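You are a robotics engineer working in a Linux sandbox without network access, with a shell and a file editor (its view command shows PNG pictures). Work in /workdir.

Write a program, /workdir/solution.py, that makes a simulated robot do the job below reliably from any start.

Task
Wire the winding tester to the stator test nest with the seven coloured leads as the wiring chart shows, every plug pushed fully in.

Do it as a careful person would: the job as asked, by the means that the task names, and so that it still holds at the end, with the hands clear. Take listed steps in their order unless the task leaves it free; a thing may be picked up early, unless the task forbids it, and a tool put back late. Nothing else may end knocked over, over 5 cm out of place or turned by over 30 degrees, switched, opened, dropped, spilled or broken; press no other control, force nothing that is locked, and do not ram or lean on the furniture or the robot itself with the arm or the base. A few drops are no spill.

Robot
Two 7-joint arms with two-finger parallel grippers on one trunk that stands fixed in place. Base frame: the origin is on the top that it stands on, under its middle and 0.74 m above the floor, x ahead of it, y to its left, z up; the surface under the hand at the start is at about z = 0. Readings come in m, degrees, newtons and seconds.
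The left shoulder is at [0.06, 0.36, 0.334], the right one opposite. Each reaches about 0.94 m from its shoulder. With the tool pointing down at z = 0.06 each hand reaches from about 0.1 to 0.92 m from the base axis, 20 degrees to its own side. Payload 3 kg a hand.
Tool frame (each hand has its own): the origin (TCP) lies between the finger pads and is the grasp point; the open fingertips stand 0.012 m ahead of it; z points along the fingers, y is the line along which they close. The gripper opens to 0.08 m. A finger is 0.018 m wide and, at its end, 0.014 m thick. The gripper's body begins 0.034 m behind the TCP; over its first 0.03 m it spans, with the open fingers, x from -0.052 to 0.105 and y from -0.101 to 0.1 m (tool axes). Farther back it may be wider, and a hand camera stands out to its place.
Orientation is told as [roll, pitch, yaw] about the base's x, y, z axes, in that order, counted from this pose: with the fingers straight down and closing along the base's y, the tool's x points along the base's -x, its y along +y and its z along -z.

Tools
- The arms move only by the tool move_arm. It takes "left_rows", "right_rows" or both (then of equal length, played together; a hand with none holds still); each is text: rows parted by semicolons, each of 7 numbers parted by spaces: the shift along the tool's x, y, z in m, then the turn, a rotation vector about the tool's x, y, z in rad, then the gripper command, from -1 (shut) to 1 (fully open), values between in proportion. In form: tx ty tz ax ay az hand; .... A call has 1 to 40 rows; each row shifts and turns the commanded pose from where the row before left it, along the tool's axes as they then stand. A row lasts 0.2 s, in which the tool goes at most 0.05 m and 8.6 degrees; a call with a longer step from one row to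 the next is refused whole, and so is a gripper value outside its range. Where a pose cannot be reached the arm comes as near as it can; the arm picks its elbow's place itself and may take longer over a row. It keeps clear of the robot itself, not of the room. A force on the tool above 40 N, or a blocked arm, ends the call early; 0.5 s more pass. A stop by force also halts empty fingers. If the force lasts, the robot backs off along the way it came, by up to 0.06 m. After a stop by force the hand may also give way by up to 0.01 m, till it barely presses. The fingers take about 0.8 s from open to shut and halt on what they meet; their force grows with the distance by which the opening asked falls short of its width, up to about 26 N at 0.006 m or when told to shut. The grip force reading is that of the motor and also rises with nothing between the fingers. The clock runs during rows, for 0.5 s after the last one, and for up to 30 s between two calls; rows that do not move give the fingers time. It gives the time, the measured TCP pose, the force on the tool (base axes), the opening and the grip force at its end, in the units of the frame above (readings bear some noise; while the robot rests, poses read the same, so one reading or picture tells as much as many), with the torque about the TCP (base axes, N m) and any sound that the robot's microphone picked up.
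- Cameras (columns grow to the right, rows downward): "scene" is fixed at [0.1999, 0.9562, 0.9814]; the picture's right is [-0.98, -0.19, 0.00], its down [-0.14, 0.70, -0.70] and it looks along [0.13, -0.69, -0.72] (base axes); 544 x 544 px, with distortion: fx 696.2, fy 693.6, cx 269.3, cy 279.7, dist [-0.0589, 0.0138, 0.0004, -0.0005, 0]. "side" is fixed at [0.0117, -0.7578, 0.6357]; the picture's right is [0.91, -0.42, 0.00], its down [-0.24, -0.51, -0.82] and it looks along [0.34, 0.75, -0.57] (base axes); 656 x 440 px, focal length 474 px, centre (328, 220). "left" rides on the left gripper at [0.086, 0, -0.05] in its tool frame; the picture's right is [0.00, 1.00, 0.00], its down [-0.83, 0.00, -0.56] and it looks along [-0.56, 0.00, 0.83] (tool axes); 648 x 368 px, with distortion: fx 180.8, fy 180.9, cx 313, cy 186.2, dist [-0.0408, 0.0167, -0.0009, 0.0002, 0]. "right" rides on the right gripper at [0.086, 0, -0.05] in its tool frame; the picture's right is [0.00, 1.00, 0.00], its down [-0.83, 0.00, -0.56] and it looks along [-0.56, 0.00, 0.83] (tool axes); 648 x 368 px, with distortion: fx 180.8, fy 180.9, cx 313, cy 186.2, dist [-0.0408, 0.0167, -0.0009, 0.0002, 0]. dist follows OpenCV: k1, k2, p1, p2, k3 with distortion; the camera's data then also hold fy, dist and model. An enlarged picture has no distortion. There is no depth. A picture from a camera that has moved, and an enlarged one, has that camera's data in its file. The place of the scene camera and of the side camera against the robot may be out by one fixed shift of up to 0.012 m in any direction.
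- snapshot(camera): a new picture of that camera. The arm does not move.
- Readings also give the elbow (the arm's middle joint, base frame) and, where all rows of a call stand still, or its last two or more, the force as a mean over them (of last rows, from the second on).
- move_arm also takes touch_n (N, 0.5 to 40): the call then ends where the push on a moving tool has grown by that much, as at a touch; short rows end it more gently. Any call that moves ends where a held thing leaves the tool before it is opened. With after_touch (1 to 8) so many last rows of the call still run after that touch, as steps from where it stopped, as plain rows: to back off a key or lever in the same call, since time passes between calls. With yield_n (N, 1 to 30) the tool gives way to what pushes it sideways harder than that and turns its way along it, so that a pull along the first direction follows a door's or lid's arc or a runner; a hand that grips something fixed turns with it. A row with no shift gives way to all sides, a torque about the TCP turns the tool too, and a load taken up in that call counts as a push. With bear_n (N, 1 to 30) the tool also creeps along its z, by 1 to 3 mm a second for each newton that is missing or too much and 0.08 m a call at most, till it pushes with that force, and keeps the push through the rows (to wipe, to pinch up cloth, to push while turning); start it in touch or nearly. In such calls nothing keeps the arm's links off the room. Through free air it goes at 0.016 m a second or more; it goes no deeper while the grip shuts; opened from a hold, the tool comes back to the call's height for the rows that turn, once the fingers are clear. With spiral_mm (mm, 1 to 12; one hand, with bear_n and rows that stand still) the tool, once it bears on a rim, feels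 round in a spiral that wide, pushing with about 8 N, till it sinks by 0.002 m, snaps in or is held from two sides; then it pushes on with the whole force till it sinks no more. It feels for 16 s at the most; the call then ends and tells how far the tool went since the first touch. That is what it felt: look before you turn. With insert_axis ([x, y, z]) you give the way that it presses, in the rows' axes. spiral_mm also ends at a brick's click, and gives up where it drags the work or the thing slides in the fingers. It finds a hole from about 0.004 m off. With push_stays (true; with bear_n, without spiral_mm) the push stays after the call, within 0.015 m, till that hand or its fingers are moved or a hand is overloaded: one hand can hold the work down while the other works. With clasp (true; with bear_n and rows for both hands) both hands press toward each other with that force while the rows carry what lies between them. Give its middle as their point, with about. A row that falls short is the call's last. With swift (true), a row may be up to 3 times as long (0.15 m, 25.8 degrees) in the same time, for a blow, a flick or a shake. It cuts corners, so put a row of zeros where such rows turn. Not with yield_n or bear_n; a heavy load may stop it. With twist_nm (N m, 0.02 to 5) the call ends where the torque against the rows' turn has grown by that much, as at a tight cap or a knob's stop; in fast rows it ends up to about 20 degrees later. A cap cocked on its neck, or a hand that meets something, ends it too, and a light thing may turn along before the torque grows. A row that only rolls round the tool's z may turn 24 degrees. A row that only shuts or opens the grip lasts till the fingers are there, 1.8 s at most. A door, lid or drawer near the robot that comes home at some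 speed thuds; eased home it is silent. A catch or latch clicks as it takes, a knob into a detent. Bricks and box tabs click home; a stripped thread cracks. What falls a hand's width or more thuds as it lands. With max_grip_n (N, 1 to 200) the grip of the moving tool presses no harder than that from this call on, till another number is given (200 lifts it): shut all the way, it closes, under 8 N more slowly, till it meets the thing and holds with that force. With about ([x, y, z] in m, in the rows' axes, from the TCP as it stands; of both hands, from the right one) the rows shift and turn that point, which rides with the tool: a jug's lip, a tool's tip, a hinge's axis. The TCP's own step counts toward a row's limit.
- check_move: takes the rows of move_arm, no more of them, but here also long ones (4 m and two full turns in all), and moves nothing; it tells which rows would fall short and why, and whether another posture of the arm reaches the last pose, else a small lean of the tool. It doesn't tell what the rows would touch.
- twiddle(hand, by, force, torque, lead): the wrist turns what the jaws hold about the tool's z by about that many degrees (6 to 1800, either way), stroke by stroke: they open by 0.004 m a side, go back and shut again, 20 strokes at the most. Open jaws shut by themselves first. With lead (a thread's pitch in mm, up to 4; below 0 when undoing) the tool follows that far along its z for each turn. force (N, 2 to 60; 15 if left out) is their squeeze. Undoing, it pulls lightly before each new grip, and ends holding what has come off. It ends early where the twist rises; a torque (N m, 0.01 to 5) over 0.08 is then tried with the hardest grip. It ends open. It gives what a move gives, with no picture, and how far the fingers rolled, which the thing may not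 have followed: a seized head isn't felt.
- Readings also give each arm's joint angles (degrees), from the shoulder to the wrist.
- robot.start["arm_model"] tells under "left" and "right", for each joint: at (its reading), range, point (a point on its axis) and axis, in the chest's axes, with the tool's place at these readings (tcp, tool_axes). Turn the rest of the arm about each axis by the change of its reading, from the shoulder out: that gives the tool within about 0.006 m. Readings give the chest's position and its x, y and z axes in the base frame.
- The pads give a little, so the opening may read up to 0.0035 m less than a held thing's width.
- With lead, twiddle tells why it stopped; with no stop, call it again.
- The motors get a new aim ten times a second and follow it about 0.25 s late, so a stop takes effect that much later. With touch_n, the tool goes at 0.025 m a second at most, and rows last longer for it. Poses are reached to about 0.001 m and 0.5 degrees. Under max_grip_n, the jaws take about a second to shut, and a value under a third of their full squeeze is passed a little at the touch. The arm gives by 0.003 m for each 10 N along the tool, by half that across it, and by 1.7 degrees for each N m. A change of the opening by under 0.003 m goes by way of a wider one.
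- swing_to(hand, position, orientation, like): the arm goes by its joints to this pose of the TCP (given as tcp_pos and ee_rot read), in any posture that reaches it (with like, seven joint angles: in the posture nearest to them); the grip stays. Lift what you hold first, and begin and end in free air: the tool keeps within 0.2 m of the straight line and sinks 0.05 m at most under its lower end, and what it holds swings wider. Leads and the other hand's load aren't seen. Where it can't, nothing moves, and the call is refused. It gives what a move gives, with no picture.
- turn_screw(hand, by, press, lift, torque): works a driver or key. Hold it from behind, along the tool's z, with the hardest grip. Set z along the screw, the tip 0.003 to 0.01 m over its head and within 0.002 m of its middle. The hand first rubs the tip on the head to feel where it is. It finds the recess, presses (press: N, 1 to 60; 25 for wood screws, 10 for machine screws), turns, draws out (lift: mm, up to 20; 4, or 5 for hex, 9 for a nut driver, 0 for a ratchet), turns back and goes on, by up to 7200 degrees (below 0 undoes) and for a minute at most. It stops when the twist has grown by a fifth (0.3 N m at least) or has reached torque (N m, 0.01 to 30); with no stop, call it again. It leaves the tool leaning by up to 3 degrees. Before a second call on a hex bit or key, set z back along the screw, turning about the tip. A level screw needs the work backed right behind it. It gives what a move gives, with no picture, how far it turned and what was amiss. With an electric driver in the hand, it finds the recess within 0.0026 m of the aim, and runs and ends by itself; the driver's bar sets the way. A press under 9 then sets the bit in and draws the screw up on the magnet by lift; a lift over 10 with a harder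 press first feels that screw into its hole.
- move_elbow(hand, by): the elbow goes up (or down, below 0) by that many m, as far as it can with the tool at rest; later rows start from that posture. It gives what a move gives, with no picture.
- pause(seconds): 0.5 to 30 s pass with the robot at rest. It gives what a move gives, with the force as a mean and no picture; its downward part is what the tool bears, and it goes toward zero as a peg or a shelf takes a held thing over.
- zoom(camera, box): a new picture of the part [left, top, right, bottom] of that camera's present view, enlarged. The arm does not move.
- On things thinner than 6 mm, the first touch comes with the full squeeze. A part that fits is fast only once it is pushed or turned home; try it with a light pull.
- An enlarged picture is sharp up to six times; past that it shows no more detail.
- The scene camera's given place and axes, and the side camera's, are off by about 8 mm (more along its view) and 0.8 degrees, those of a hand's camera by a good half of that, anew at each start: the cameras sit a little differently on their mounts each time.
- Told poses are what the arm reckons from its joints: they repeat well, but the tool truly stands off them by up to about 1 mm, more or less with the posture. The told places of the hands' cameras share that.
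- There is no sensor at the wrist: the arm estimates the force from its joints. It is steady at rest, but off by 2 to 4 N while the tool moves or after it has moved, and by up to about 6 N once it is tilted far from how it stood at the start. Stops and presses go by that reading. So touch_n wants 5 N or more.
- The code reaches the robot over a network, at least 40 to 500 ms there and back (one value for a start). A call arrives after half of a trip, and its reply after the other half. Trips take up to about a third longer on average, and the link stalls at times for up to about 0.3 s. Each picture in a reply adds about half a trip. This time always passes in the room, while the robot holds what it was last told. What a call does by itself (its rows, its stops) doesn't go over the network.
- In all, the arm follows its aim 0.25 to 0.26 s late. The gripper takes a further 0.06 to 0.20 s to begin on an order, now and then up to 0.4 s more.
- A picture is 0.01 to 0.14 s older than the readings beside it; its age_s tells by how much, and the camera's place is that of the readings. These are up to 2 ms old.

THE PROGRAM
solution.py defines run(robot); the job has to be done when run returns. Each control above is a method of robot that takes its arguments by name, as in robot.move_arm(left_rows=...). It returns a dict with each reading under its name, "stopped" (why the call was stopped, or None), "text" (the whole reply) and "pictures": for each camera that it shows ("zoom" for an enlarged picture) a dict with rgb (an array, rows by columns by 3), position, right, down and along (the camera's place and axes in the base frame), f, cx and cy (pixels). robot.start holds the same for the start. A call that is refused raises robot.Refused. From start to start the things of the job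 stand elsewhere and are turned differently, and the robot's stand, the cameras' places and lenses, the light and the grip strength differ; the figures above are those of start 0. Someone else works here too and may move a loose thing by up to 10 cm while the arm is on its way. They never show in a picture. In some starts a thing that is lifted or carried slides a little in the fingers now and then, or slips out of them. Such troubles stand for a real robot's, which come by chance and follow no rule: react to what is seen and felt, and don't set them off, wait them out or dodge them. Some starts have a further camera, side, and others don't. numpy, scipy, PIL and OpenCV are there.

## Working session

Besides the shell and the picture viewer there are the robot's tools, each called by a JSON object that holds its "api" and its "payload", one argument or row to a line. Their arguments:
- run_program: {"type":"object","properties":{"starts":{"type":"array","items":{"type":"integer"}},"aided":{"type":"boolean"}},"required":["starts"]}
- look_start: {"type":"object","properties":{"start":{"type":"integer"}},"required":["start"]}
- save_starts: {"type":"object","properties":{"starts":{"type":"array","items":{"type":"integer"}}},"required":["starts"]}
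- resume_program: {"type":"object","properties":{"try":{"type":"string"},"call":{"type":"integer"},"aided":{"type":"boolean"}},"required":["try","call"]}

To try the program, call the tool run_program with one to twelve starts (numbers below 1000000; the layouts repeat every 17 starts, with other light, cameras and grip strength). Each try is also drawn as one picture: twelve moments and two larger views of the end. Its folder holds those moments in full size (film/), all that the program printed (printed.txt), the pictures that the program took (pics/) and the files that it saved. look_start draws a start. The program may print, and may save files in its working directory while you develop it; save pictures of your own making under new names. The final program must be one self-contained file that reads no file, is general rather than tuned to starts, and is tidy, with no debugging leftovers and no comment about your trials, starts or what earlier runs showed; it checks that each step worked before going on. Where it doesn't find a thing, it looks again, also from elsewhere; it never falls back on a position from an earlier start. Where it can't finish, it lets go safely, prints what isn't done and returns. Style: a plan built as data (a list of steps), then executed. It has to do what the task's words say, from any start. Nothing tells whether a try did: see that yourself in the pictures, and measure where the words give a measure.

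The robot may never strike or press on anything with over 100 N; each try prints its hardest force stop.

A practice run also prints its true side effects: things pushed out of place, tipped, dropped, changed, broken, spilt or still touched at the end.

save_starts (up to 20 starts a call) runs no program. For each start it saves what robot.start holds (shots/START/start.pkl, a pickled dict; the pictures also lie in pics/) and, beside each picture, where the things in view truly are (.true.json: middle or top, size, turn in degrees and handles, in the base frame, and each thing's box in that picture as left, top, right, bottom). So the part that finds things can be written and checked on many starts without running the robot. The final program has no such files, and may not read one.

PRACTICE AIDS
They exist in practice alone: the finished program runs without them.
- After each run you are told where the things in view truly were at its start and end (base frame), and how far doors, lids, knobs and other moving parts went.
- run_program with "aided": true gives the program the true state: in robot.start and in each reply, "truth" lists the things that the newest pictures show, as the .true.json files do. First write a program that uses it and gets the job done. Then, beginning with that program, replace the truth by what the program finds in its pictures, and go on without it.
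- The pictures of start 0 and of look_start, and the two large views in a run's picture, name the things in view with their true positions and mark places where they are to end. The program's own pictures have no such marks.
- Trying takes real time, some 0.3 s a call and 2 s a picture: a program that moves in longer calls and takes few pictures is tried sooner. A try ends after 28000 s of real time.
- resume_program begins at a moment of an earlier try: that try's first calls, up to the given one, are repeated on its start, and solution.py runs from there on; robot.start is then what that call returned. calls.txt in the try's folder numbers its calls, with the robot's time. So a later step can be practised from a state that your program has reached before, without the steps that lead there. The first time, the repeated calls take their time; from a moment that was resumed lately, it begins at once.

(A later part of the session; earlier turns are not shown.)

```bash
cd /workdir; cat src/c_room.py src/d_map.py
```

```text
# ---------------------------------------------------------------- what the hands must keep clear of

def box_points(xs, ys, zs, spacing=0.012):
    """Points on the faces of a box."""
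    spans = [np.linspace(low, high, int((high - low) / spacing) + 2) for low, high in (xs, ys, zs)]
    points = np.stack(np.meshgrid(*spans), -1).reshape(-1, 3)
    return points[((points == points.min(0)) | (points == points.max(0))).any(1)]


# The hand in its tool's axes: palm, the block before it, camera, wrist and fingers.
HAND_POINTS = np.concatenate([
    box_points((-0.021, 0.021), (-0.103, 0.103), (-0.110, -0.034)),
    box_points((-0.052, -0.028), (-0.019, 0.019), (-0.085, -0.045)),
    box_points((0.078, 0.110), (-0.016, 0.016), (-0.087, -0.052)),
    box_points((-0.044, 0.044), (-0.09, 0.09), (-0.17, -0.115), 0.03),
    box_points((-0.009, 0.009), (-0.028, 0.028), (-0.034, 0.012)),
])


@dataclass
class Solid:
    """An upright block on the bench, its half sizes grown by `radius` all round."""
    middle: np.ndarray
    yaw: float
    half: tuple
    top: float
    radius: float = 0.0

    def distance(self, points):
        local = (points - self.middle) @ heading(self.yaw + np.array([0, 90])).T
        aside = np.linalg.norm(np.maximum(abs(local) - self.half, 0), axis=-1) - self.radius
        return np.hypot(np.maximum(aside, 0), np.maximum(points[..., 2] - self.top, 0))

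    def outline(self, z):
        angles = np.arange(11.25, 360, 22.5)
        corners = np.sign(heading(angles)[:, :2]) * self.half @ heading(self.yaw + np.array([0, 90]))
        return self.middle * LEVEL + corners + self.radius * heading(self.yaw + angles) + z * UP


# The robot's mast with its bracket, and the arms' feet with the berth that the arms keep from them.
ROBOT_SOLIDS = [Solid(np.array([-0.06, 0, 0]), 0, (0.145, 0.035), 0.13), Solid(np.array([-0.03, 0, 0]), 0, (0, 0), 2, 0.06),
                *(Solid(shoulder, 0, (0, 0), 0.45, 0.105) for shoulder in SHOULDER.values())]


class Room:
    """The two boxes, the plugs that are in, and the robot's own feet."""

    def __init__(self, panels, connected=()):
        self.panels = panels
        self.filled = set(product(connected, LABELS))
        self.front = Panel((panels["tester"].middle + panels["nest"].middle) / 2 * LEVEL,
                           (panels["tester"].yaw + panels["nest"].yaw) / 2)
        self.boxes = [Solid(panel.middle + 0.08 * panel.inward, panel.yaw, (0.08, BOX_HALF_WIDTH), BOX_HEIGHT[box])
                      for box, panel in panels.items()]
        self.stator = Solid(panels["nest"].middle + 0.075 * panels["nest"].inward, 0, (0, 0), 0.152, 0.056)
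        self.behind = Solid(self.place(0.625, 0), self.front.yaw, (0.5, 1), 0.4)

    def place(self, depth, aside, z=0.0):
        """The point so far behind the panels' line and to the left of its middle."""
        return (self.front.middle + np.multiply.outer(depth, self.front.inward)
                + np.multiply.outer(aside, self.front.left) + z * UP)

    def depth(self, points):
        return (points - self.front.middle) @ self.front.inward

    def aside(self, points):
        return (points - self.front.middle) @ self.front.left

    def socket(self, colour, box):
        return self.panels[box].socket(LABELS[box].index(label(colour, box)))

    def open_boxes(self, colour):
        return [box for box in LABELS if (colour, box) not in self.filled]

    def anchor(self, colour):
        """Where the cable leaves the lead's one plug that is in, or None."""
        for box in LABELS:
            if (colour, box) in self.filled:
                return self.socket(colour, box) - PLUG_LENGTH * self.panels[box].inward
        return None

    def plugs(self, length):
        return [Solid(self.socket(colour, box) - length / 2 * self.panels[box].inward, self.panels[box].yaw,
                      (length / 2, PLUG_RADIUS), SOCKET_HEIGHT + PLUG_RADIUS) for colour, box in sorted(self.filled)]

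    def hiders(self):
        """The corner points of each thing that hides bench or could be taken for a loose lead."""
        blocks = [*self.boxes, *(replace(box, middle=box.middle + 0.004 * heading(box.yaw), top=0.01,
                                         half=(0.078, BOX_HALF_WIDTH + 0.018)) for box in self.boxes),
                  replace(ROBOT_SOLIDS[0], top=0.02),
                  *(Solid(shoulder - [0.1, 0, 0], 0, (0.095, 0.005), 0.02, 0.088) for shoulder in SHOULDER.values())]
        return ([np.r_[block.outline(0.004), block.outline(block.top)] for block in blocks]
                + [np.r_[plug.outline(plug.top - 2 * PLUG_RADIUS), plug.outline(plug.top)]
                   for plug in self.plugs(BODY_LENGTH + 0.006)])

    def distance(self, points):
        """From each point to the nearest obstacle."""
        solids = [*self.boxes, self.stator, self.behind, *ROBOT_SOLIDS]
        if self.depth(points).max() > -0.12:
            solids += self.plugs(PLUG_LENGTH + 0.012)
        return np.min([solid.distance(points) for solid in solids], axis=0)

    def clearance(self, *poses):
        """The hand's least distance from an obstacle in these poses."""
        return self.distance(np.array([pose.at + HAND_POINTS @ pose.axes.T for pose in poses])).min()


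# ---------------------------------------------------------------- the leads on the bench

TRACE_STEP = 0.008


@dataclass
class Plug:
    """A plug: the middle of the face that the pin stands on, and the way the pin points."""
    colour: str
    face: np.ndarray
    yaw: float
    score: float = 1.0

    def point(self, ahead):
        return self.face + ahead * heading(self.yaw)


def lead_colours(rgb, bench):
    """How surely each pixel shows each lead colour (0 to 1), judged against the bare bench."""
    logs = np.log(rgb + 6) - np.log(bench + 6)
    light = logs.mean(-1)
    warm, green = logs[..., 0] - logs[..., 2], logs[..., 1] - (logs[..., 0] + logs[..., 2]) / 2
    chroma, hue = np.hypot(warm, 1.15 * green), np.degrees(np.arctan2(1.15 * green, warm))
    hues = {"red": (-75, -14), "orange": (-14, 13), "yellow": (13, 60), "green": (70, 155), "blue": (158, 225)}
    shares = {name: ramp(chroma, *((0.14, 0.32) if name == "green" else (0.2, 0.5))) * ((hue - low) % 360 < high - low)
              for name, (low, high) in hues.items()}
    plain = ramp(chroma, 0.45, 0.3) * (1 - shares["green"])
    shares["white"] = ramp(light, 0.08, 0.26) * plain
    shares["black"] = ramp(-light - 0.8 * warm, 0.32, 0.56) * plain
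    return {name: share.astype(np.float32) for name, share in shares.items()}


def disc(width):
    """A round kernel about so many cells wide."""
    return cv2.getStructuringElement(cv2.MORPH_ELLIPSE, (int(width) | 1,) * 2)


def plug_gap(view, panel, socket, colour):
    """How far the rear of a plug seen from above stands out beyond its place; None for an empty socket."""
    step = 0.0002
    backs = np.arange(0.014, 0.056, step)

    def strip(*asides):
        asides = np.outer([-0.001, 0.001], asides).reshape(-1, 1)
        return view.sample(socket - backs[:, None, None] * panel.inward + asides * panel.left)

    rims, bench = strip(3.5, 3.9, 4.3, 4.7, 5.1), np.median(strip(12, 14, 16, 18, 20)[backs > 0.025], axis=(0, 1))
    own = lead_colours(rims, bench)[colour].mean(1)
    if own[backs < 0.028].mean() < 0.35:
        return None
    edge = np.linalg.norm(ndimage.gaussian_filter1d(rims, 1.5, axis=0, order=1), axis=-1).mean(1)
    edge *= np.maximum(np.roll(own, 8) - np.roll(own, -8), 0) * (abs(backs - 0.04) < 0.0095)
    weight = np.maximum(edge - 0.6 * edge.max(), 0) + 1e-9
    return weight @ backs / weight.sum() - BODY_LENGTH - 0.002


def hanging_side(view, room, colour):
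    """The side (1 or -1 along the tool's y) on which a lead hangs on the open fingers, or 0.

    So near the camera its cable shows against the bench as thick as a plug, and much longer.
    """
    pixels = np.stack(np.meshgrid(*map(np.arange, view.rgb.shape[1::-1])), -1)
    rays = np.dstack([(pixels - view.centre) / view.f, np.ones(pixels.shape[:2])]) @ view.axes.T
    spots = view.position - rays * view.position[2] / np.minimum(rays[..., 2:], -0.01)
    near = np.min([room.distance(spots[::4, ::4] * (1 - share) + share * view.position) for share in (0, 0.2, 0.4)], axis=0)
    bench = ((cv2.resize(near, pixels.shape[1::-1]) > 0.012) & ~view.behind_hand(spots)
             & (spots[..., 0] > -0.05) & (abs(room.aside(spots)) < 0.56))
    if not bench.any():
        return 0
    share = (lead_colours(view.rgb, np.median(view.rgb[bench], axis=0))[colour] * bench > 0.5).astype(np.uint8)
    thick, broad = (cv2.morphologyEx(share, cv2.MORPH_OPEN, disc(view.f * size)) for size in (0.03, 0.16))
    for outline in cv2.findContours(thick & ~cv2.dilate(broad, disc(view.f * 0.1)), cv2.RETR_LIST, cv2.CHAIN_APPROX_NONE)[0]:
        if cv2.minEnclosingCircle(outline)[1] > 0.135 * view.f:
            return 1 if outline[..., 0].mean() > view.project(view.tool.at)[0] else -1
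    return 0


def bare_bench(rgb, seen, step):
    """The colour of the bench without the leads at each place, shadows included."""
    size, stride = seen.shape[::-1], max(1, round(0.003 / step))
    rgb, seen = rgb[::stride, ::stride], seen[::stride, ::stride]
    tint = np.log(rgb + 6) - np.log(np.median(rgb[seen], axis=0) + 6)
    use = seen & (np.ptp(tint, axis=-1) < 0.2)
    for _ in range(2):
        nearest = ndimage.distance_transform_edt(~use, return_distances=False, return_indices=True)
        smooth = cv2.medianBlur(np.clip(rgb[tuple(nearest)], 0, 255).astype(np.uint8), 15).astype(np.float32)
        use = use & (abs(np.log((rgb + 6) / (smooth + 6)).mean(-1)) < 0.12)
    return cv2.resize(cv2.blur(smooth, (3, 3)), size)


class Map:
    """A patch of the bench as seen from above, put together from hand-camera pictures."""

    def __init__(self, views, room, middle, half, step):
        self.views, self.low, self.step = views, middle[:2] - half, step
        xs, ys = (self.low[k] + np.arange(0, 2 * half[k], step) for k in (0, 1))
        self.grid = np.stack([*np.meshgrid(xs, ys, indexing="ij"), np.full((len(xs), len(ys)), PLUG_RADIUS)], -1)
        self.shares = {colour: np.zeros(self.grid.shape[:2], np.float32) for colour in COLOURS}
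        self.rgb = np.zeros(self.grid.shape, np.float32)  #dbg
        nearest = np.full(self.grid.shape[:2], np.inf)
        for view in views:
            hidden = np.zeros(nearest.shape, np.uint8)
            for corners in room.hiders():
                cells = np.rint((self.flatten(corners, view)[:, :2] - self.low) / step)[:, ::-1].astype(np.int32)
                cv2.fillConvexPoly(hidden, cv2.convexHull(cells), 1)
            seen = (hidden == 0) & view.sees(self.grid) & ~view.behind_hand(self.grid)
            if seen.mean() < 0.05:
                raise Trouble("the camera does not show the bench")
            rgb, distance = view.sample(self.grid), np.linalg.norm(self.grid - view.position, axis=-1)
            better = seen & (distance < nearest)
            nearest[better] = distance[better]
            self.rgb[better] = rgb[better]  #dbg
            for colour, share in lead_colours(rgb, bare_bench(rgb, seen, step)).items():
                self.shares[colour][better] = share[better]
        self.seen = np.isfinite(nearest)
        self.clutter = np.max(list(self.shares.values()), axis=0)
        # The glossy top of a black plug can be as light as the bench.
        black = self.shares["black"]
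        black += np.maximum(cv2.morphologyEx(black, cv2.MORPH_CLOSE, disc(0.007 / step)) - self.clutter, 0)
        self.clutter = np.maximum(self.clutter, black)

    def flatten(self, points, view=None):
        """Where points above the bench show on the map."""
        view = view or min(self.views, key=lambda view: np.linalg.norm(view.position - points))
        rays = points - view.position
        return view.position + rays * (PLUG_RADIUS - view.position[2]) / np.minimum(rays[..., 2:], -0.01)

    def others(self, colour):
        """Where there is anything but that lead or bare bench."""
        rest = np.max([share for name, share in self.shares.items() if name != colour], axis=0)
        width = 2 * int(0.0015 / self.step) + 1
        rest *= 1 - cv2.dilate(self.shares[colour], np.ones((width, width), np.uint8))
        return np.maximum(ramp(rest, 0.3, 0.7), 0.3 * ~self.seen).astype(np.float32)

    def bulky(self, colour):
        """Where there is something thicker than a cable, but for that lead."""
        return np.max([cv2.morphologyEx(share, cv2.MORPH_OPEN, disc(0.0075 / self.step))
                       for name, share in self.shares.items() if name != colour], axis=0)

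    def at(self, image, points):
        cells = np.moveaxis((np.asarray(points)[..., :2] - self.low) / self.step, -1, 0)
        return ndimage.map_coordinates(image, cells, order=1)

    def mean(self, image, places, yaws, ahead, aside):
        """The mean over a grid, given in mm, that is laid at each place and yaw."""
        along, across = (heading(np.atleast_1d(yaws) + a)[:, None, None] / 1000 for a in (0, 90))
        offsets = np.asarray(ahead)[:, None, None] * along + np.asarray(aside)[None, :, None] * across
        return self.at(image, np.atleast_2d(places)[:, None, None] + offsets).mean((1, 2))

    def plug_scores(self, colour, covered, middles, yaws):
        """How like a plug the map looks about the middles of plug bodies with these yaws."""
        own, along = self.shares[colour], range(-14, 15, 4)

        def mean(image, ahead, aside):
            return self.mean(image, middles, yaws, ahead, aside)

        body = np.minimum(mean(covered, along, [-4.5, -2.5]), mean(covered, along, [2.5, 4.5]))
        return (body * np.minimum(1, 2 * mean(own, along, [-3, 0, 3]))
                - 0.5 * mean(own, along, [-10.5, -9, 9, 10.5])
                - 0.5 * mean(own, [19.5, 22, 25, 32, 36, 40], [-4, -2.5, 2.5, 4])
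                + 0.2 * (mean(covered, [13, 15], [-4, 0, 4]) - mean(own, [17.5, 19], [-4, 4]) - 1)
                + 0.4 * (mean(covered, [-20, -23, -26, -29, -32, -36], [-1, 0, 1]) - 1))

    def plugs(self, colour, most):
        """The likeliest plugs of a colour, the best first."""
        width = int(0.009 / self.step) | 1
        solid = cv2.blur(self.shares[colour], (width, width))
        stride = max(1, round(0.003 / self.step))
        places = self.grid[::stride, ::stride][solid[::stride, ::stride] > 0.6]
        places = places[np.argsort(-self.at(solid, places))[:1200]]
        if not len(places):
            return []
        yaws, covered = np.arange(0, 360, 12.0), np.maximum(self.shares[colour], 0.45 * self.clutter)
        places, yaws = np.repeat(places, len(yaws), 0), np.tile(yaws, len(places))
        scores, found = self.plug_scores(colour, covered, places, yaws), []
        while len(found) < most and scores.max() > 0.25:
            place, yaw = places[scores.argmax()], yaws[scores.argmax()]
            for scale in (1.0, 0.5, 0.25):
                dx, dy, da = (a.ravel() * scale for a in np.mgrid[-2:3, -2:3, -2:3])
                near, turns = place + np.stack([dx, dy, 0 * dx], 1) * 0.0012, yaw + 3 * da
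                fine = self.plug_scores(colour, covered, near, turns)
                weight = np.exp((fine - fine.max()) / 0.01)
                place, yaw = weight @ near / weight.sum(), weight @ turns / weight.sum()
            found.append(Plug(colour, place + BODY_LENGTH / 2 * heading(yaw), wrap(yaw), float(fine.max())))
            scores[np.linalg.norm(places - place + 0.008 * heading(yaw), axis=1) < 0.024] = -1
        return sorted((plug for plug in found if plug.score > 0.45), key=lambda plug: -plug.score)

    def trace(self, colour, start, yaw):
        """A cable's course from a point and direction on, in even steps, for as far as it shows."""
        own = cv2.dilate(self.shares[colour], np.ones((3, 3), np.uint8))
        worth = np.maximum(np.maximum(own, 0.4 * self.clutter), 0.35 * ~self.seen) - 0.5
        turns = np.array([-30, -20, -12, -6, 0, 6, 12, 20, 30.0])
        paths, yaws, sums = (start * LEVEL)[None, None], np.array([yaw]), np.zeros(1)
        best, best_sum = paths[0], 0.0
        for _ in range(int(CABLE_LENGTH / TRACE_STEP)):
            yaws = (yaws[:, None] + turns).ravel()
            paths, way = np.repeat(paths, len(turns), 0), TRACE_STEP * heading(yaws)
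            gain = sum(self.at(worth, paths[:, -1] + share * way) for share in (0.33, 0.67, 1)) / 3
            sums = (sums[:, None] - 0.2 * (turns / 30) ** 2).ravel() + gain
            paths = np.concatenate([paths, (paths[:, -1] + way)[:, None]], 1)
            order = np.argsort(-sums)
            cells = np.rint(np.c_[paths[order, -1] / 0.002, yaws[order] / 15])
            keep = order[np.sort(np.unique(cells, axis=0, return_index=True)[1])[:60]]
            paths, yaws, sums = paths[keep], yaws[keep], sums[keep]
            if sums[0] > best_sum:
                best, best_sum = paths[0], sums[0]
            elif sums[0] < best_sum - 3:
                break
        return best
```

```bash
cd /workdir; sed -n 1,360p src/f_job.py
```

```text
# ---------------------------------------------------------------- the job

GRIP_BACK, GRIP_HEIGHT, GRIP_PITCH = 0.0235, 0.0185, -16.0
CARRY_HEIGHT, HOVER_HEIGHT, TRAVEL_HEIGHT = 0.088, 0.115, 0.165
STANDOFF, MARGIN = PIN_LENGTH + 0.008, 0.007
BESIDE_PLUG = 0.019  # the opening at which the fingers fit between neighbouring plugs
TUG = 12  # newtons; a lead that pulls back harder has caught on something
ATTEMPTS, ROUNDS, TIME_LIMIT = 5, 3, 3300


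def plug_grip(face, yaw):
    """The tool pose that holds a level plug by the rear of its body."""
    return Pose(face - GRIP_BACK * heading(yaw) + (GRIP_HEIGHT - PLUG_RADIUS) * UP, yaw, GRIP_PITCH)


def is_plug(width):
    return 0.0105 < width < 0.0138


@dataclass
class End:
    """A loose end: its plug (None if hidden), and the lead's course with the run from the plug's face."""
    colour: str
    plug: Plug
    course: np.ndarray
    run: np.ndarray


@dataclass
class Hold:
    """A grip on a loose end, `run` from its face, with the hand turned from the lead's way by flip and skew."""
    end: End
    pose: Pose
    opening: float
    run: float
    flip: float = 0.0
    skew: float = 0.0
    whole: bool = False  # whether to lift the whole lead and lay both its ends anew


class Job:
    """The steps of the plan and what they have found out."""

    def __init__(self, robot):
        self.hands = {side: Hand(robot, side) for side in SIGN}
        self.hand = self.hands["left"]
        self.room = self.map = self.held = self.last_release = None
        self.order = COLOURS
        self.bad_spots = {colour: [] for colour in COLOURS}
        self.setbacks = 0
        self.random = np.random.default_rng(0)

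    def out_of_time(self):
        return self.hand.reply["time_s"] > TIME_LIMIT

    # ------------------------------------------------------------ moving about

    def travel(self, hand, goal):
        """To a pose by way of a height that is clear of everything on the bench."""
        here = hand.pose
        hand.go(here.at_height(max(here.at[2], TRAVEL_HEIGHT)), goal.at_height(max(goal.at[2], TRAVEL_HEIGHT)), goal)

    def rise(self, hand):
        """Up into free air, and ahead of the shoulders."""
        x, y, z = hand.pose.at
        if z < 0.22:
            hand.move(hand.pose.at_height(max(z, TRAVEL_HEIGHT)), replace(hand.pose, at=[max(x, 0.28), y, 0.23]))

    def park(self, hand):
        goal = Pose([0.32, 0.62 * hand.sign, 0.42])
        if np.linalg.norm(hand.pose.at - goal.at) > 0.02:
            self.rise(hand)
            hand.go(goal)

    def use(self, hand):
        """Give this hand the bench to itself."""
        self.park(self.hands[OTHER[hand.side]])
        self.hand = hand

    def free(self, hand, *path, margin=MARGIN):
        """Whether the hand keeps within its range and off all obstacles along the path."""
        if max(hand.strain(pose) for pose in path) > 1 or self.room.clearance(path[0], path[-1]) < margin:
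            return False
        poses = hand.steps(path, 0.03, 15)
        return max(hand.strain(pose) for pose in poses) <= 1 and self.room.clearance(*poses) >= margin

    def approach(self, hand):
        """Give this hand the bench and bring it in over it."""
        self.use(hand)
        if abs(hand.pose.at[1]) > 0.6:
            self.travel(hand, Pose([0.35, 0.2 * hand.sign, 0.31]))

    def descend(self, grip):
        """Lower the open fingers to what they are to grip."""
        self.hand.go(grip.moved(0.022 * UP))
        self.hand.move(grip, step=0.004, touch_n=12)
        if self.hand.pose.at[2] > grip.at[2] + 0.006:
            raise Trouble("the fingers came down on something")

    def let_go(self):
        """After a step that went wrong: free the hands of any lead and lift them clear."""
        hand, here = self.hand, self.hand.pose
        if self.held:
            for back in (0, 0.05, 0.1):
                above = here.moved(-back * self.room.front.inward)
                low = above.at_height(min(here.at[2], 0.045))
                if self.room.clearance(above, low) > 0.003:
                    hand.move(above, low, step=0.02, touch_n=TUG)
                    self.shed()
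                    break
        elif self.last_release:
            self.unhook(*self.last_release)
        self.held = None
        self.hand.grip(max(self.hand.opening, BESIDE_PLUG))
        self.rise(self.hand)

    # ------------------------------------------------------------ looking

    def overlook(self, place):
        """A picture of the bench from each hand, the two held to the left and right of a place."""
        views, nudge = [], self.random.uniform(-1, 1, 3) * [0.015, 0.04, 0.01] * min(self.setbacks, 3)
        for hand in (self.hand, self.hands[OTHER[self.hand.side]]):
            self.rise(hand)
            hand.swing(Pose(place + nudge + [0, 0.21 * hand.sign, 0.31], 0, 20))
            log("swung", hand.side, hand.reply["time_s"], hand.read("joint angles"))  #dbg
            views.append(hand.look(hand.pose.at * LEVEL - [0.045, 0, 0], 1.55))
        return views

    def find_boxes(self):
        """Find both rows of sockets; the nest is the green box."""
        rough = [row for view in self.overlook(np.array([0.33, 0, 0])) for row in find_rows(view)]
        guesses = [panel.middle for _, panel in sorted(rough, key=lambda row: -row[0])]
        guesses += [np.array([0.45, y, SOCKET_HEIGHT]) for y in (0.1, -0.1, 0.28, -0.28)]
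        rows = []
        for (back, z), guess in product(((0.1, 0.15), (0.07, 0.16), (0.15, 0.15)), guesses):
            if len(rows) < 2 and all(np.linalg.norm(guess - panel.middle) > 0.15 for _, panel in rows):
                self.use(self.hands["left" if guess[1] < 0 else "right"])
                self.hand.opening = 0.025
                self.travel(self.hand, Pose([guess[0] - back, np.clip(guess[1], -0.26, 0.26), z], 0, -15))
                view = self.hand.look(guess, 1.9)
                for panel, _ in whole_rows(view):
                    if all(np.linalg.norm(panel.middle - known.middle) > 0.2 for _, known in rows):
                        rows.append((greenness(view, panel), panel))
                log("rows", guess, rows)  #dbg
        rows.sort(key=lambda row: row[0])
        if len(rows) != 2 or rows[1][0] - rows[0][0] < 0.1:
            raise Trouble("the sockets of the tester and the nest are not in view")
        self.room = Room({"tester": rows[0][1], "nest": rows[1][1]})

    def view_sockets(self, hand):
        """Pictures of the sockets within easy reach from several sides, then one of each whole row."""
        room, views = self.room, []
        self.use(hand)
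        self.rise(hand)
        hand.swing(Pose([0.35, 0.1 * hand.sign, 0.31], 0, 10))
        hand.opening = 0.025
        aside = np.clip(room.aside(np.array([0.45, -0.1 * hand.sign, 0])), -0.16, 0.16)
        stations = [(room.place(0, aside + along * hand.sign, SOCKET_HEIGHT), *stance) for along, *stance in (
            (0, 0, 25, 0.09, 0.19), (0, -40, -15, 0.14, 0.15), (0, 0, -15, 0.1, 0.13), (0.1, 30, -15, 0.14, 0.15))]
        stations += [(panel.middle, 0, 0, 0.07 + 0.004 * self.setbacks, 0.155)
                     for panel in sorted(room.panels.values(), key=lambda panel: hand.sign * panel.middle[1])]
        for target, yaw, pitch, back, z in stations:
            yaw = room.front.yaw + yaw * hand.sign
            pose = Pose(target - back * heading(yaw), yaw, pitch).at_height(z)
            if hand.strain(pose) < 0.9:
                hand.go(pose) if views else self.travel(hand, pose)
                views.append((hand.side, hand.look(target, 2.0)))
        return views

    def calibrate(self):
        """Place the sockets and the hand cameras exactly, starting from the rows that show whole."""
        views = [view for hand in (self.hand, self.hands[OTHER[self.hand.side]]) for view in self.view_sockets(hand)]
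        panels = self.room.panels
        sightings = [(side, view, box, sights) for side, view in views for row, sights in whole_rows(view)
                     for box in panels if np.linalg.norm(row.middle - panels[box].middle) < 0.06]
        for reach in (0.007, 0.003, None):
            log("sighted", " ".join(s[0][0] + s[2][0] + str(len(s[3])) for s in sightings))  #dbg
            if {record[k] for record in sightings if len(record[3]) == 7 for k in (0, 2)} != {*SIGN, *LABELS}:
                raise Trouble("the sockets do not show in the pictures")
            panels, mounts, misfit = adjust(sightings, panels)
            sightings = reach and [(side, view, box, sights) for (side, view), box in product(views, panels)
                                   if (sights := sight_sockets(view, panels[box], reach))]
        log("boxes", panels, mounts, misfit)  #dbg
        if misfit > 0.0006:
            raise Trouble("the pictures of the sockets do not agree")
        self.room = Room(panels)
        for side, hand in self.hands.items():
            hand.mount = mounts[side]

    def survey(self):
        """Map the bench in front of the boxes."""
        views = self.overlook(self.room.place(-0.118, 0))
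        self.map = Map(views, self.room, self.room.place(-0.17, 0), np.array([0.27, 0.6]), 0.001)
        self.map.shown = []  #dbg

    def loose_ends(self, colour):
        """The ends of a lead that are not plugged in, as far as the map shows them."""
        count, anchor, ends = len(self.room.open_boxes(colour)), self.room.anchor(colour), []
        for plug in self.map.plugs(colour, count + 1):
            cable = self.map.trace(colour, plug.point(-PLUG_LENGTH), plug.yaw + 180)
            if len(cable) > (4 if plug.score > 0.8 else 15):
                run = PLUG_LENGTH + TRACE_STEP * np.arange(-5, len(cable))
                ends.append(End(colour, plug, np.r_[plug.point(-run[:5, None]) * LEVEL, cable], run))
        if not ends and anchor is not None:
            cable = self.map.trace(colour, self.map.flatten(anchor), self.room.front.yaw + 180)
            if len(cable) > 12:
                run = PLUG_LENGTH + CABLE_LENGTH - TRACE_STEP * np.arange(len(cable))
                ends.append(End(colour, None, cable[::-1], run[::-1]))
        self.map.shown += ends[:count]  #dbg
        return ends[:count]

    def close_look(self, point):
        return Map([self.hand.look(point, 3)], self.room, point, np.array([0.06, 0.06]), 0.0005)

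    def find_leads(self):
        """Sort the leads, those nearest to the boxes first: the ones that are in will come to lie over them."""
        self.survey()
        depths = {colour: [self.room.depth(end.course).mean() for end in self.loose_ends(colour)] for colour in COLOURS}
        self.order = sorted(COLOURS, key=lambda colour: -max(depths[colour], default=0))
        log("order", self.order, dump(self.map))  #dbg

    # ------------------------------------------------------------ making the plugs easy to get at

    def spread_leads(self):
        """While no plug is in yet, lay the plugs that the hand could not get at later where it can."""
        shifts = dict.fromkeys(COLOURS, 0)
        while hold := self.next_to_spread([colour for colour in COLOURS if shifts[colour] < 3]):
            shifts[hold.end.colour] += 1
            self.shift(hold)

    def next_to_spread(self, colours):
        """A hold on the first of these leads with a plug that would be hemmed in when its turn comes."""
        self.survey()
        for count, colour in enumerate(self.order):
            if colour in colours:
                later, ends = Room(self.room.panels, self.order[:count]), self.loose_ends(colour)
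                awkward = [end for end in ends if self.hemmed_in(end, later)]
                if awkward or len(ends) == 1:
                    log("== spread", colour, self.hand.reply["time_s"], [e.plug for e in ends], len(awkward), dump(self.map))  #dbg
                    if hold := self.choose_hold(awkward, ends):
                        return hold
        return None

    def hemmed_in(self, end, room):
        """Whether the hand would not fit at a plug, or the only hand that reaches its socket could not grip it."""
        grip, hands = plug_grip(end.plug.face, end.plug.yaw), self.hands_for(end)
        return (room.depth(end.plug.face) > -0.165 and room.clearance(grip) < MARGIN + 0.004
                or len(hands) == 1 and hands[0].strain(grip) > 0.95)

    def holds(self, end):
        """Ways to grip a loose end by its plug or its cable, as (cost, hold)."""
        bench, anchor = self.map, self.room.anchor(end.colour)
        yaws, others = bearing(-np.gradient(end.course, axis=0)), bench.others(end.colour) + 2 * bench.bulky(end.colour)
        own = bench.mean(cv2.dilate(bench.shares[end.colour], disc(3)), end.course, yaws, [-8, -4, 0, 4, 8], [0])
        on_plug = end.run < BODY_LENGTH - 0.008
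        on_cable = (end.run > PLUG_LENGTH + 0.01) & (end.run < CABLE_LENGTH - (0 if anchor is None else 0.05))
        hanging = np.min([np.full(len(yaws), 0.04), *(plug.distance(end.course) for plug in self.room.plugs(0.11))], axis=0)
        for skew in (0, -28, 28, -52, 52, -65, 65):
            opening = 0.015 + 0.022 * np.tan(np.radians(abs(skew)))
            mess = np.where(on_plug, *(bench.mean(others, end.course, yaws + skew, range(-10, 11, 4), np.linspace(-half, half, 25))
                                       for half in (500 * opening + 21, 500 * opening + 16)))
            costs = (np.where(on_plug, 0.03, end.run) + 2 * mess + 2.2 * (opening - 0.015) + 0.2 * (1 - own)
                     + 5 * (0.04 - hanging) + 0.04 * self.setbacks * self.random.random(len(yaws)))
            usable = np.flatnonzero((on_cable | on_plug & (abs(skew) < 40)) & (own > 0.4))
            for k, flip, (pitch, z) in product(usable, (0, 180), ((0, 0.0132), (GRIP_PITCH, 0.0152))):
                pose = Pose(end.course[k], yaws[k] + skew + flip, pitch).at_height(z)
                yield (costs[k] + 0.0001 * flip - 0.0005 * pitch,
                       Hold(end, pose, opening + 0.011 * on_plug[k], end.run[k], flip, skew))

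    def choose_hold(self, ends, whole_by=()):
        """The best hold on one of the ends, or near one of `whole_by` for the whole lead; None if there is none."""
        holds = [option for end in ends for option in self.holds(end)]
        holds += [(cost + (0.14 if len(ends) == 1 else -0.03), replace(hold, whole=True))
                  for end in whole_by for cost, hold in self.holds(end) if hold.run < 0.12]
        options = [(cost + 0.05 * hand.strain(hold.pose), hand, hold) for cost, hold in holds for hand in self.hands.values()]
        limit, placeless = 0.9, set()
        for _, hand, hold in sorted(options, key=lambda option: option[0]):
            above = hold.pose.at_height(TRAVEL_HEIGHT)
            kind = (hand.side, id(hold.end), hold.flip, hold.whole, round(hold.run / 0.06))
            if (kind not in placeless and hand.strain(hold.pose) < limit
                    and self.free(hand, hold.pose, above, margin=MARGIN + 0.003)):
                if not any(self.resting_places(hand, hold)):
                    placeless.add(kind)
                    continue
                self.approach(hand)
                if hand.can(above, hold.pose):
                    return hold
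                limit -= 0.05
        return None

    def shift(self, hold):
        """Lift a loose end and lay it where the fingers can get at the plug."""
        hand, colour = self.hand, hold.end.colour
        log("shift", hand.side, hold.pose, round(hold.run, 3), hold.flip, hold.skew, hold.whole)  #dbg
        hand.opening = hold.opening
        grip = self.find_cable(hold)
        if not self.free(hand, grip, grip.at_height(HOVER_HEIGHT), margin=MARGIN - 0.003):
            raise Trouble(f"the {colour} lead is out of the hand's reach")
        hand.go(grip.at_height(HOVER_HEIGHT))
        self.descend(grip)
        self.held, self.last_release, width = colour, None, hand.grip(0)
        log("cable grip", width, hand.pose.at - grip.at)  #dbg
        if width < 0.0012:
            raise Trouble(f"the fingers missed the {colour} lead")
        self.lay_down(replace(hold, pose=hand.pose))

    def find_cable(self, hold):
        """The hold's pose, set on the lead as two close pictures show it: a cable may arch above the bench."""
        colour, grip, yaw = hold.end.colour, hold.pose, hold.pose.yaw - hold.skew
        shifts, heights, turns = (a.ravel() for a in np.meshgrid(
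            np.arange(-0.025, 0.0251, 0.0005), np.arange(0.002, 0.04, 0.0015) if hold.run > PLUG_LENGTH else [PLUG_RADIUS],
            np.arange(-18, 19, 9)))
        places = grip.at * LEVEL + shifts[:, None] * heading(yaw + 90) + heights[:, None] * UP
        scores, across = -4 * abs(shifts) - 3 * heights, np.linspace(-1, 1, 5) * (2.5 if hold.run > PLUG_LENGTH else 6)
        above = grip.at_height(0.135)
        beside = max((above.moved(aside * heading(yaw + 90)) for aside in (0.045, -0.045)),
                     key=lambda pose: min(self.room.clearance(pose), 0.03) - 0.03 * self.hand.strain(pose))
        self.travel(self.hand, above)
        for pose in (above, beside)[:1 + int(hold.run > PLUG_LENGTH)]:
            if pose is beside:
                self.hand.move(pose)
            bench = self.close_look(grip.at * LEVEL)
            dump(bench, None, "close")  #dbg
            share = bench.mean(bench.shares[colour], bench.flatten(places, bench.views[0]), yaw + turns, range(-10, 11, 4), across)
            scores += share / (1 + int(hold.run > PLUG_LENGTH))
        best = scores.argmax()
        log("cable", shifts[best], heights[best], scores[best])  #dbg
        if scores[best] < 0.3:
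            raise Trouble(f"the {colour} lead is no longer there")
        return replace(grip, at=places[best]).at_height(max(grip.at[2], heights[best] + 0.006))

    def awkwardness(self, colour, faces, yaws):
        """How bad it would be for the plug to lie at each of these places, once all sockets are filled."""
        room, bench = Room(self.room.panels, COLOURS), self.map
        palms = np.array([faces - back * heading(yaws) + side * heading(yaws + 90) + 0.04 * UP
                          for back, side in ((0.03, -0.105), (0.03, -0.05), (0.03, 0), (0.03, 0.05), (0.03, 0.105), (0.14, 0))])
        plugs, cables = (cv2.blur(image, (9, 9)) for image in (bench.bulky(colour), bench.others(colour)))
        return (4 * np.maximum(0.04 - room.distance(palms).min(0), 0) + 0.3 * np.maximum(room.depth(faces) + 0.13, 0)
                + 1.5 * bench.mean(plugs + 0.15 * cables, faces, yaws, range(-50, 21, 10), range(-40, 41, 10))
                + 0.3 * bench.mean(plugs, faces, yaws, range(-200, -59, 10), [-8, 0, 8]))

    def resting_places(self, hand, hold):
        """Places where the fingers could get at a held end's plug, as (place, the hand's path), the best first."""
        room, start, end, run, flip = self.room, hold.pose, hold.end, hold.run, hold.flip
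        face, anchor = end.plug.face if end.plug else end.course[0], room.anchor(end.colour)
        depths, asides, yaws = (a.ravel() for a in np.meshgrid(
            np.arange(-0.28, -0.03, 0.012), np.arange(-0.46, 0.461, 0.02), start.yaw - flip + np.arange(-90, 91, 10.0)))
        spots, heights = room.place(depths, asides), np.full(len(yaws), np.clip(run + 0.015, CARRY_HEIGHT, 0.24))
        if anchor is None:
            anchor, leash = start.at, np.inf
        else:
            traced = end.run[-1] - run + np.linalg.norm(end.course[-1] - anchor)
            leash = min(traced - 0.02, PLUG_LENGTH + CABLE_LENGTH - run - 0.035)
        spare = leash ** 2 - np.sum(((spots - anchor) * LEVEL) ** 2, axis=1)
        heights = np.minimum(heights, anchor[2] + np.sqrt(np.maximum(spare, 0)))

        # A plug that is not lifted off the bench trails behind the hand.
        trails = np.minimum(np.clip(1.3 * (run - heights), 0, run), np.linalg.norm((face - spots) * LEVEL, axis=1))
```

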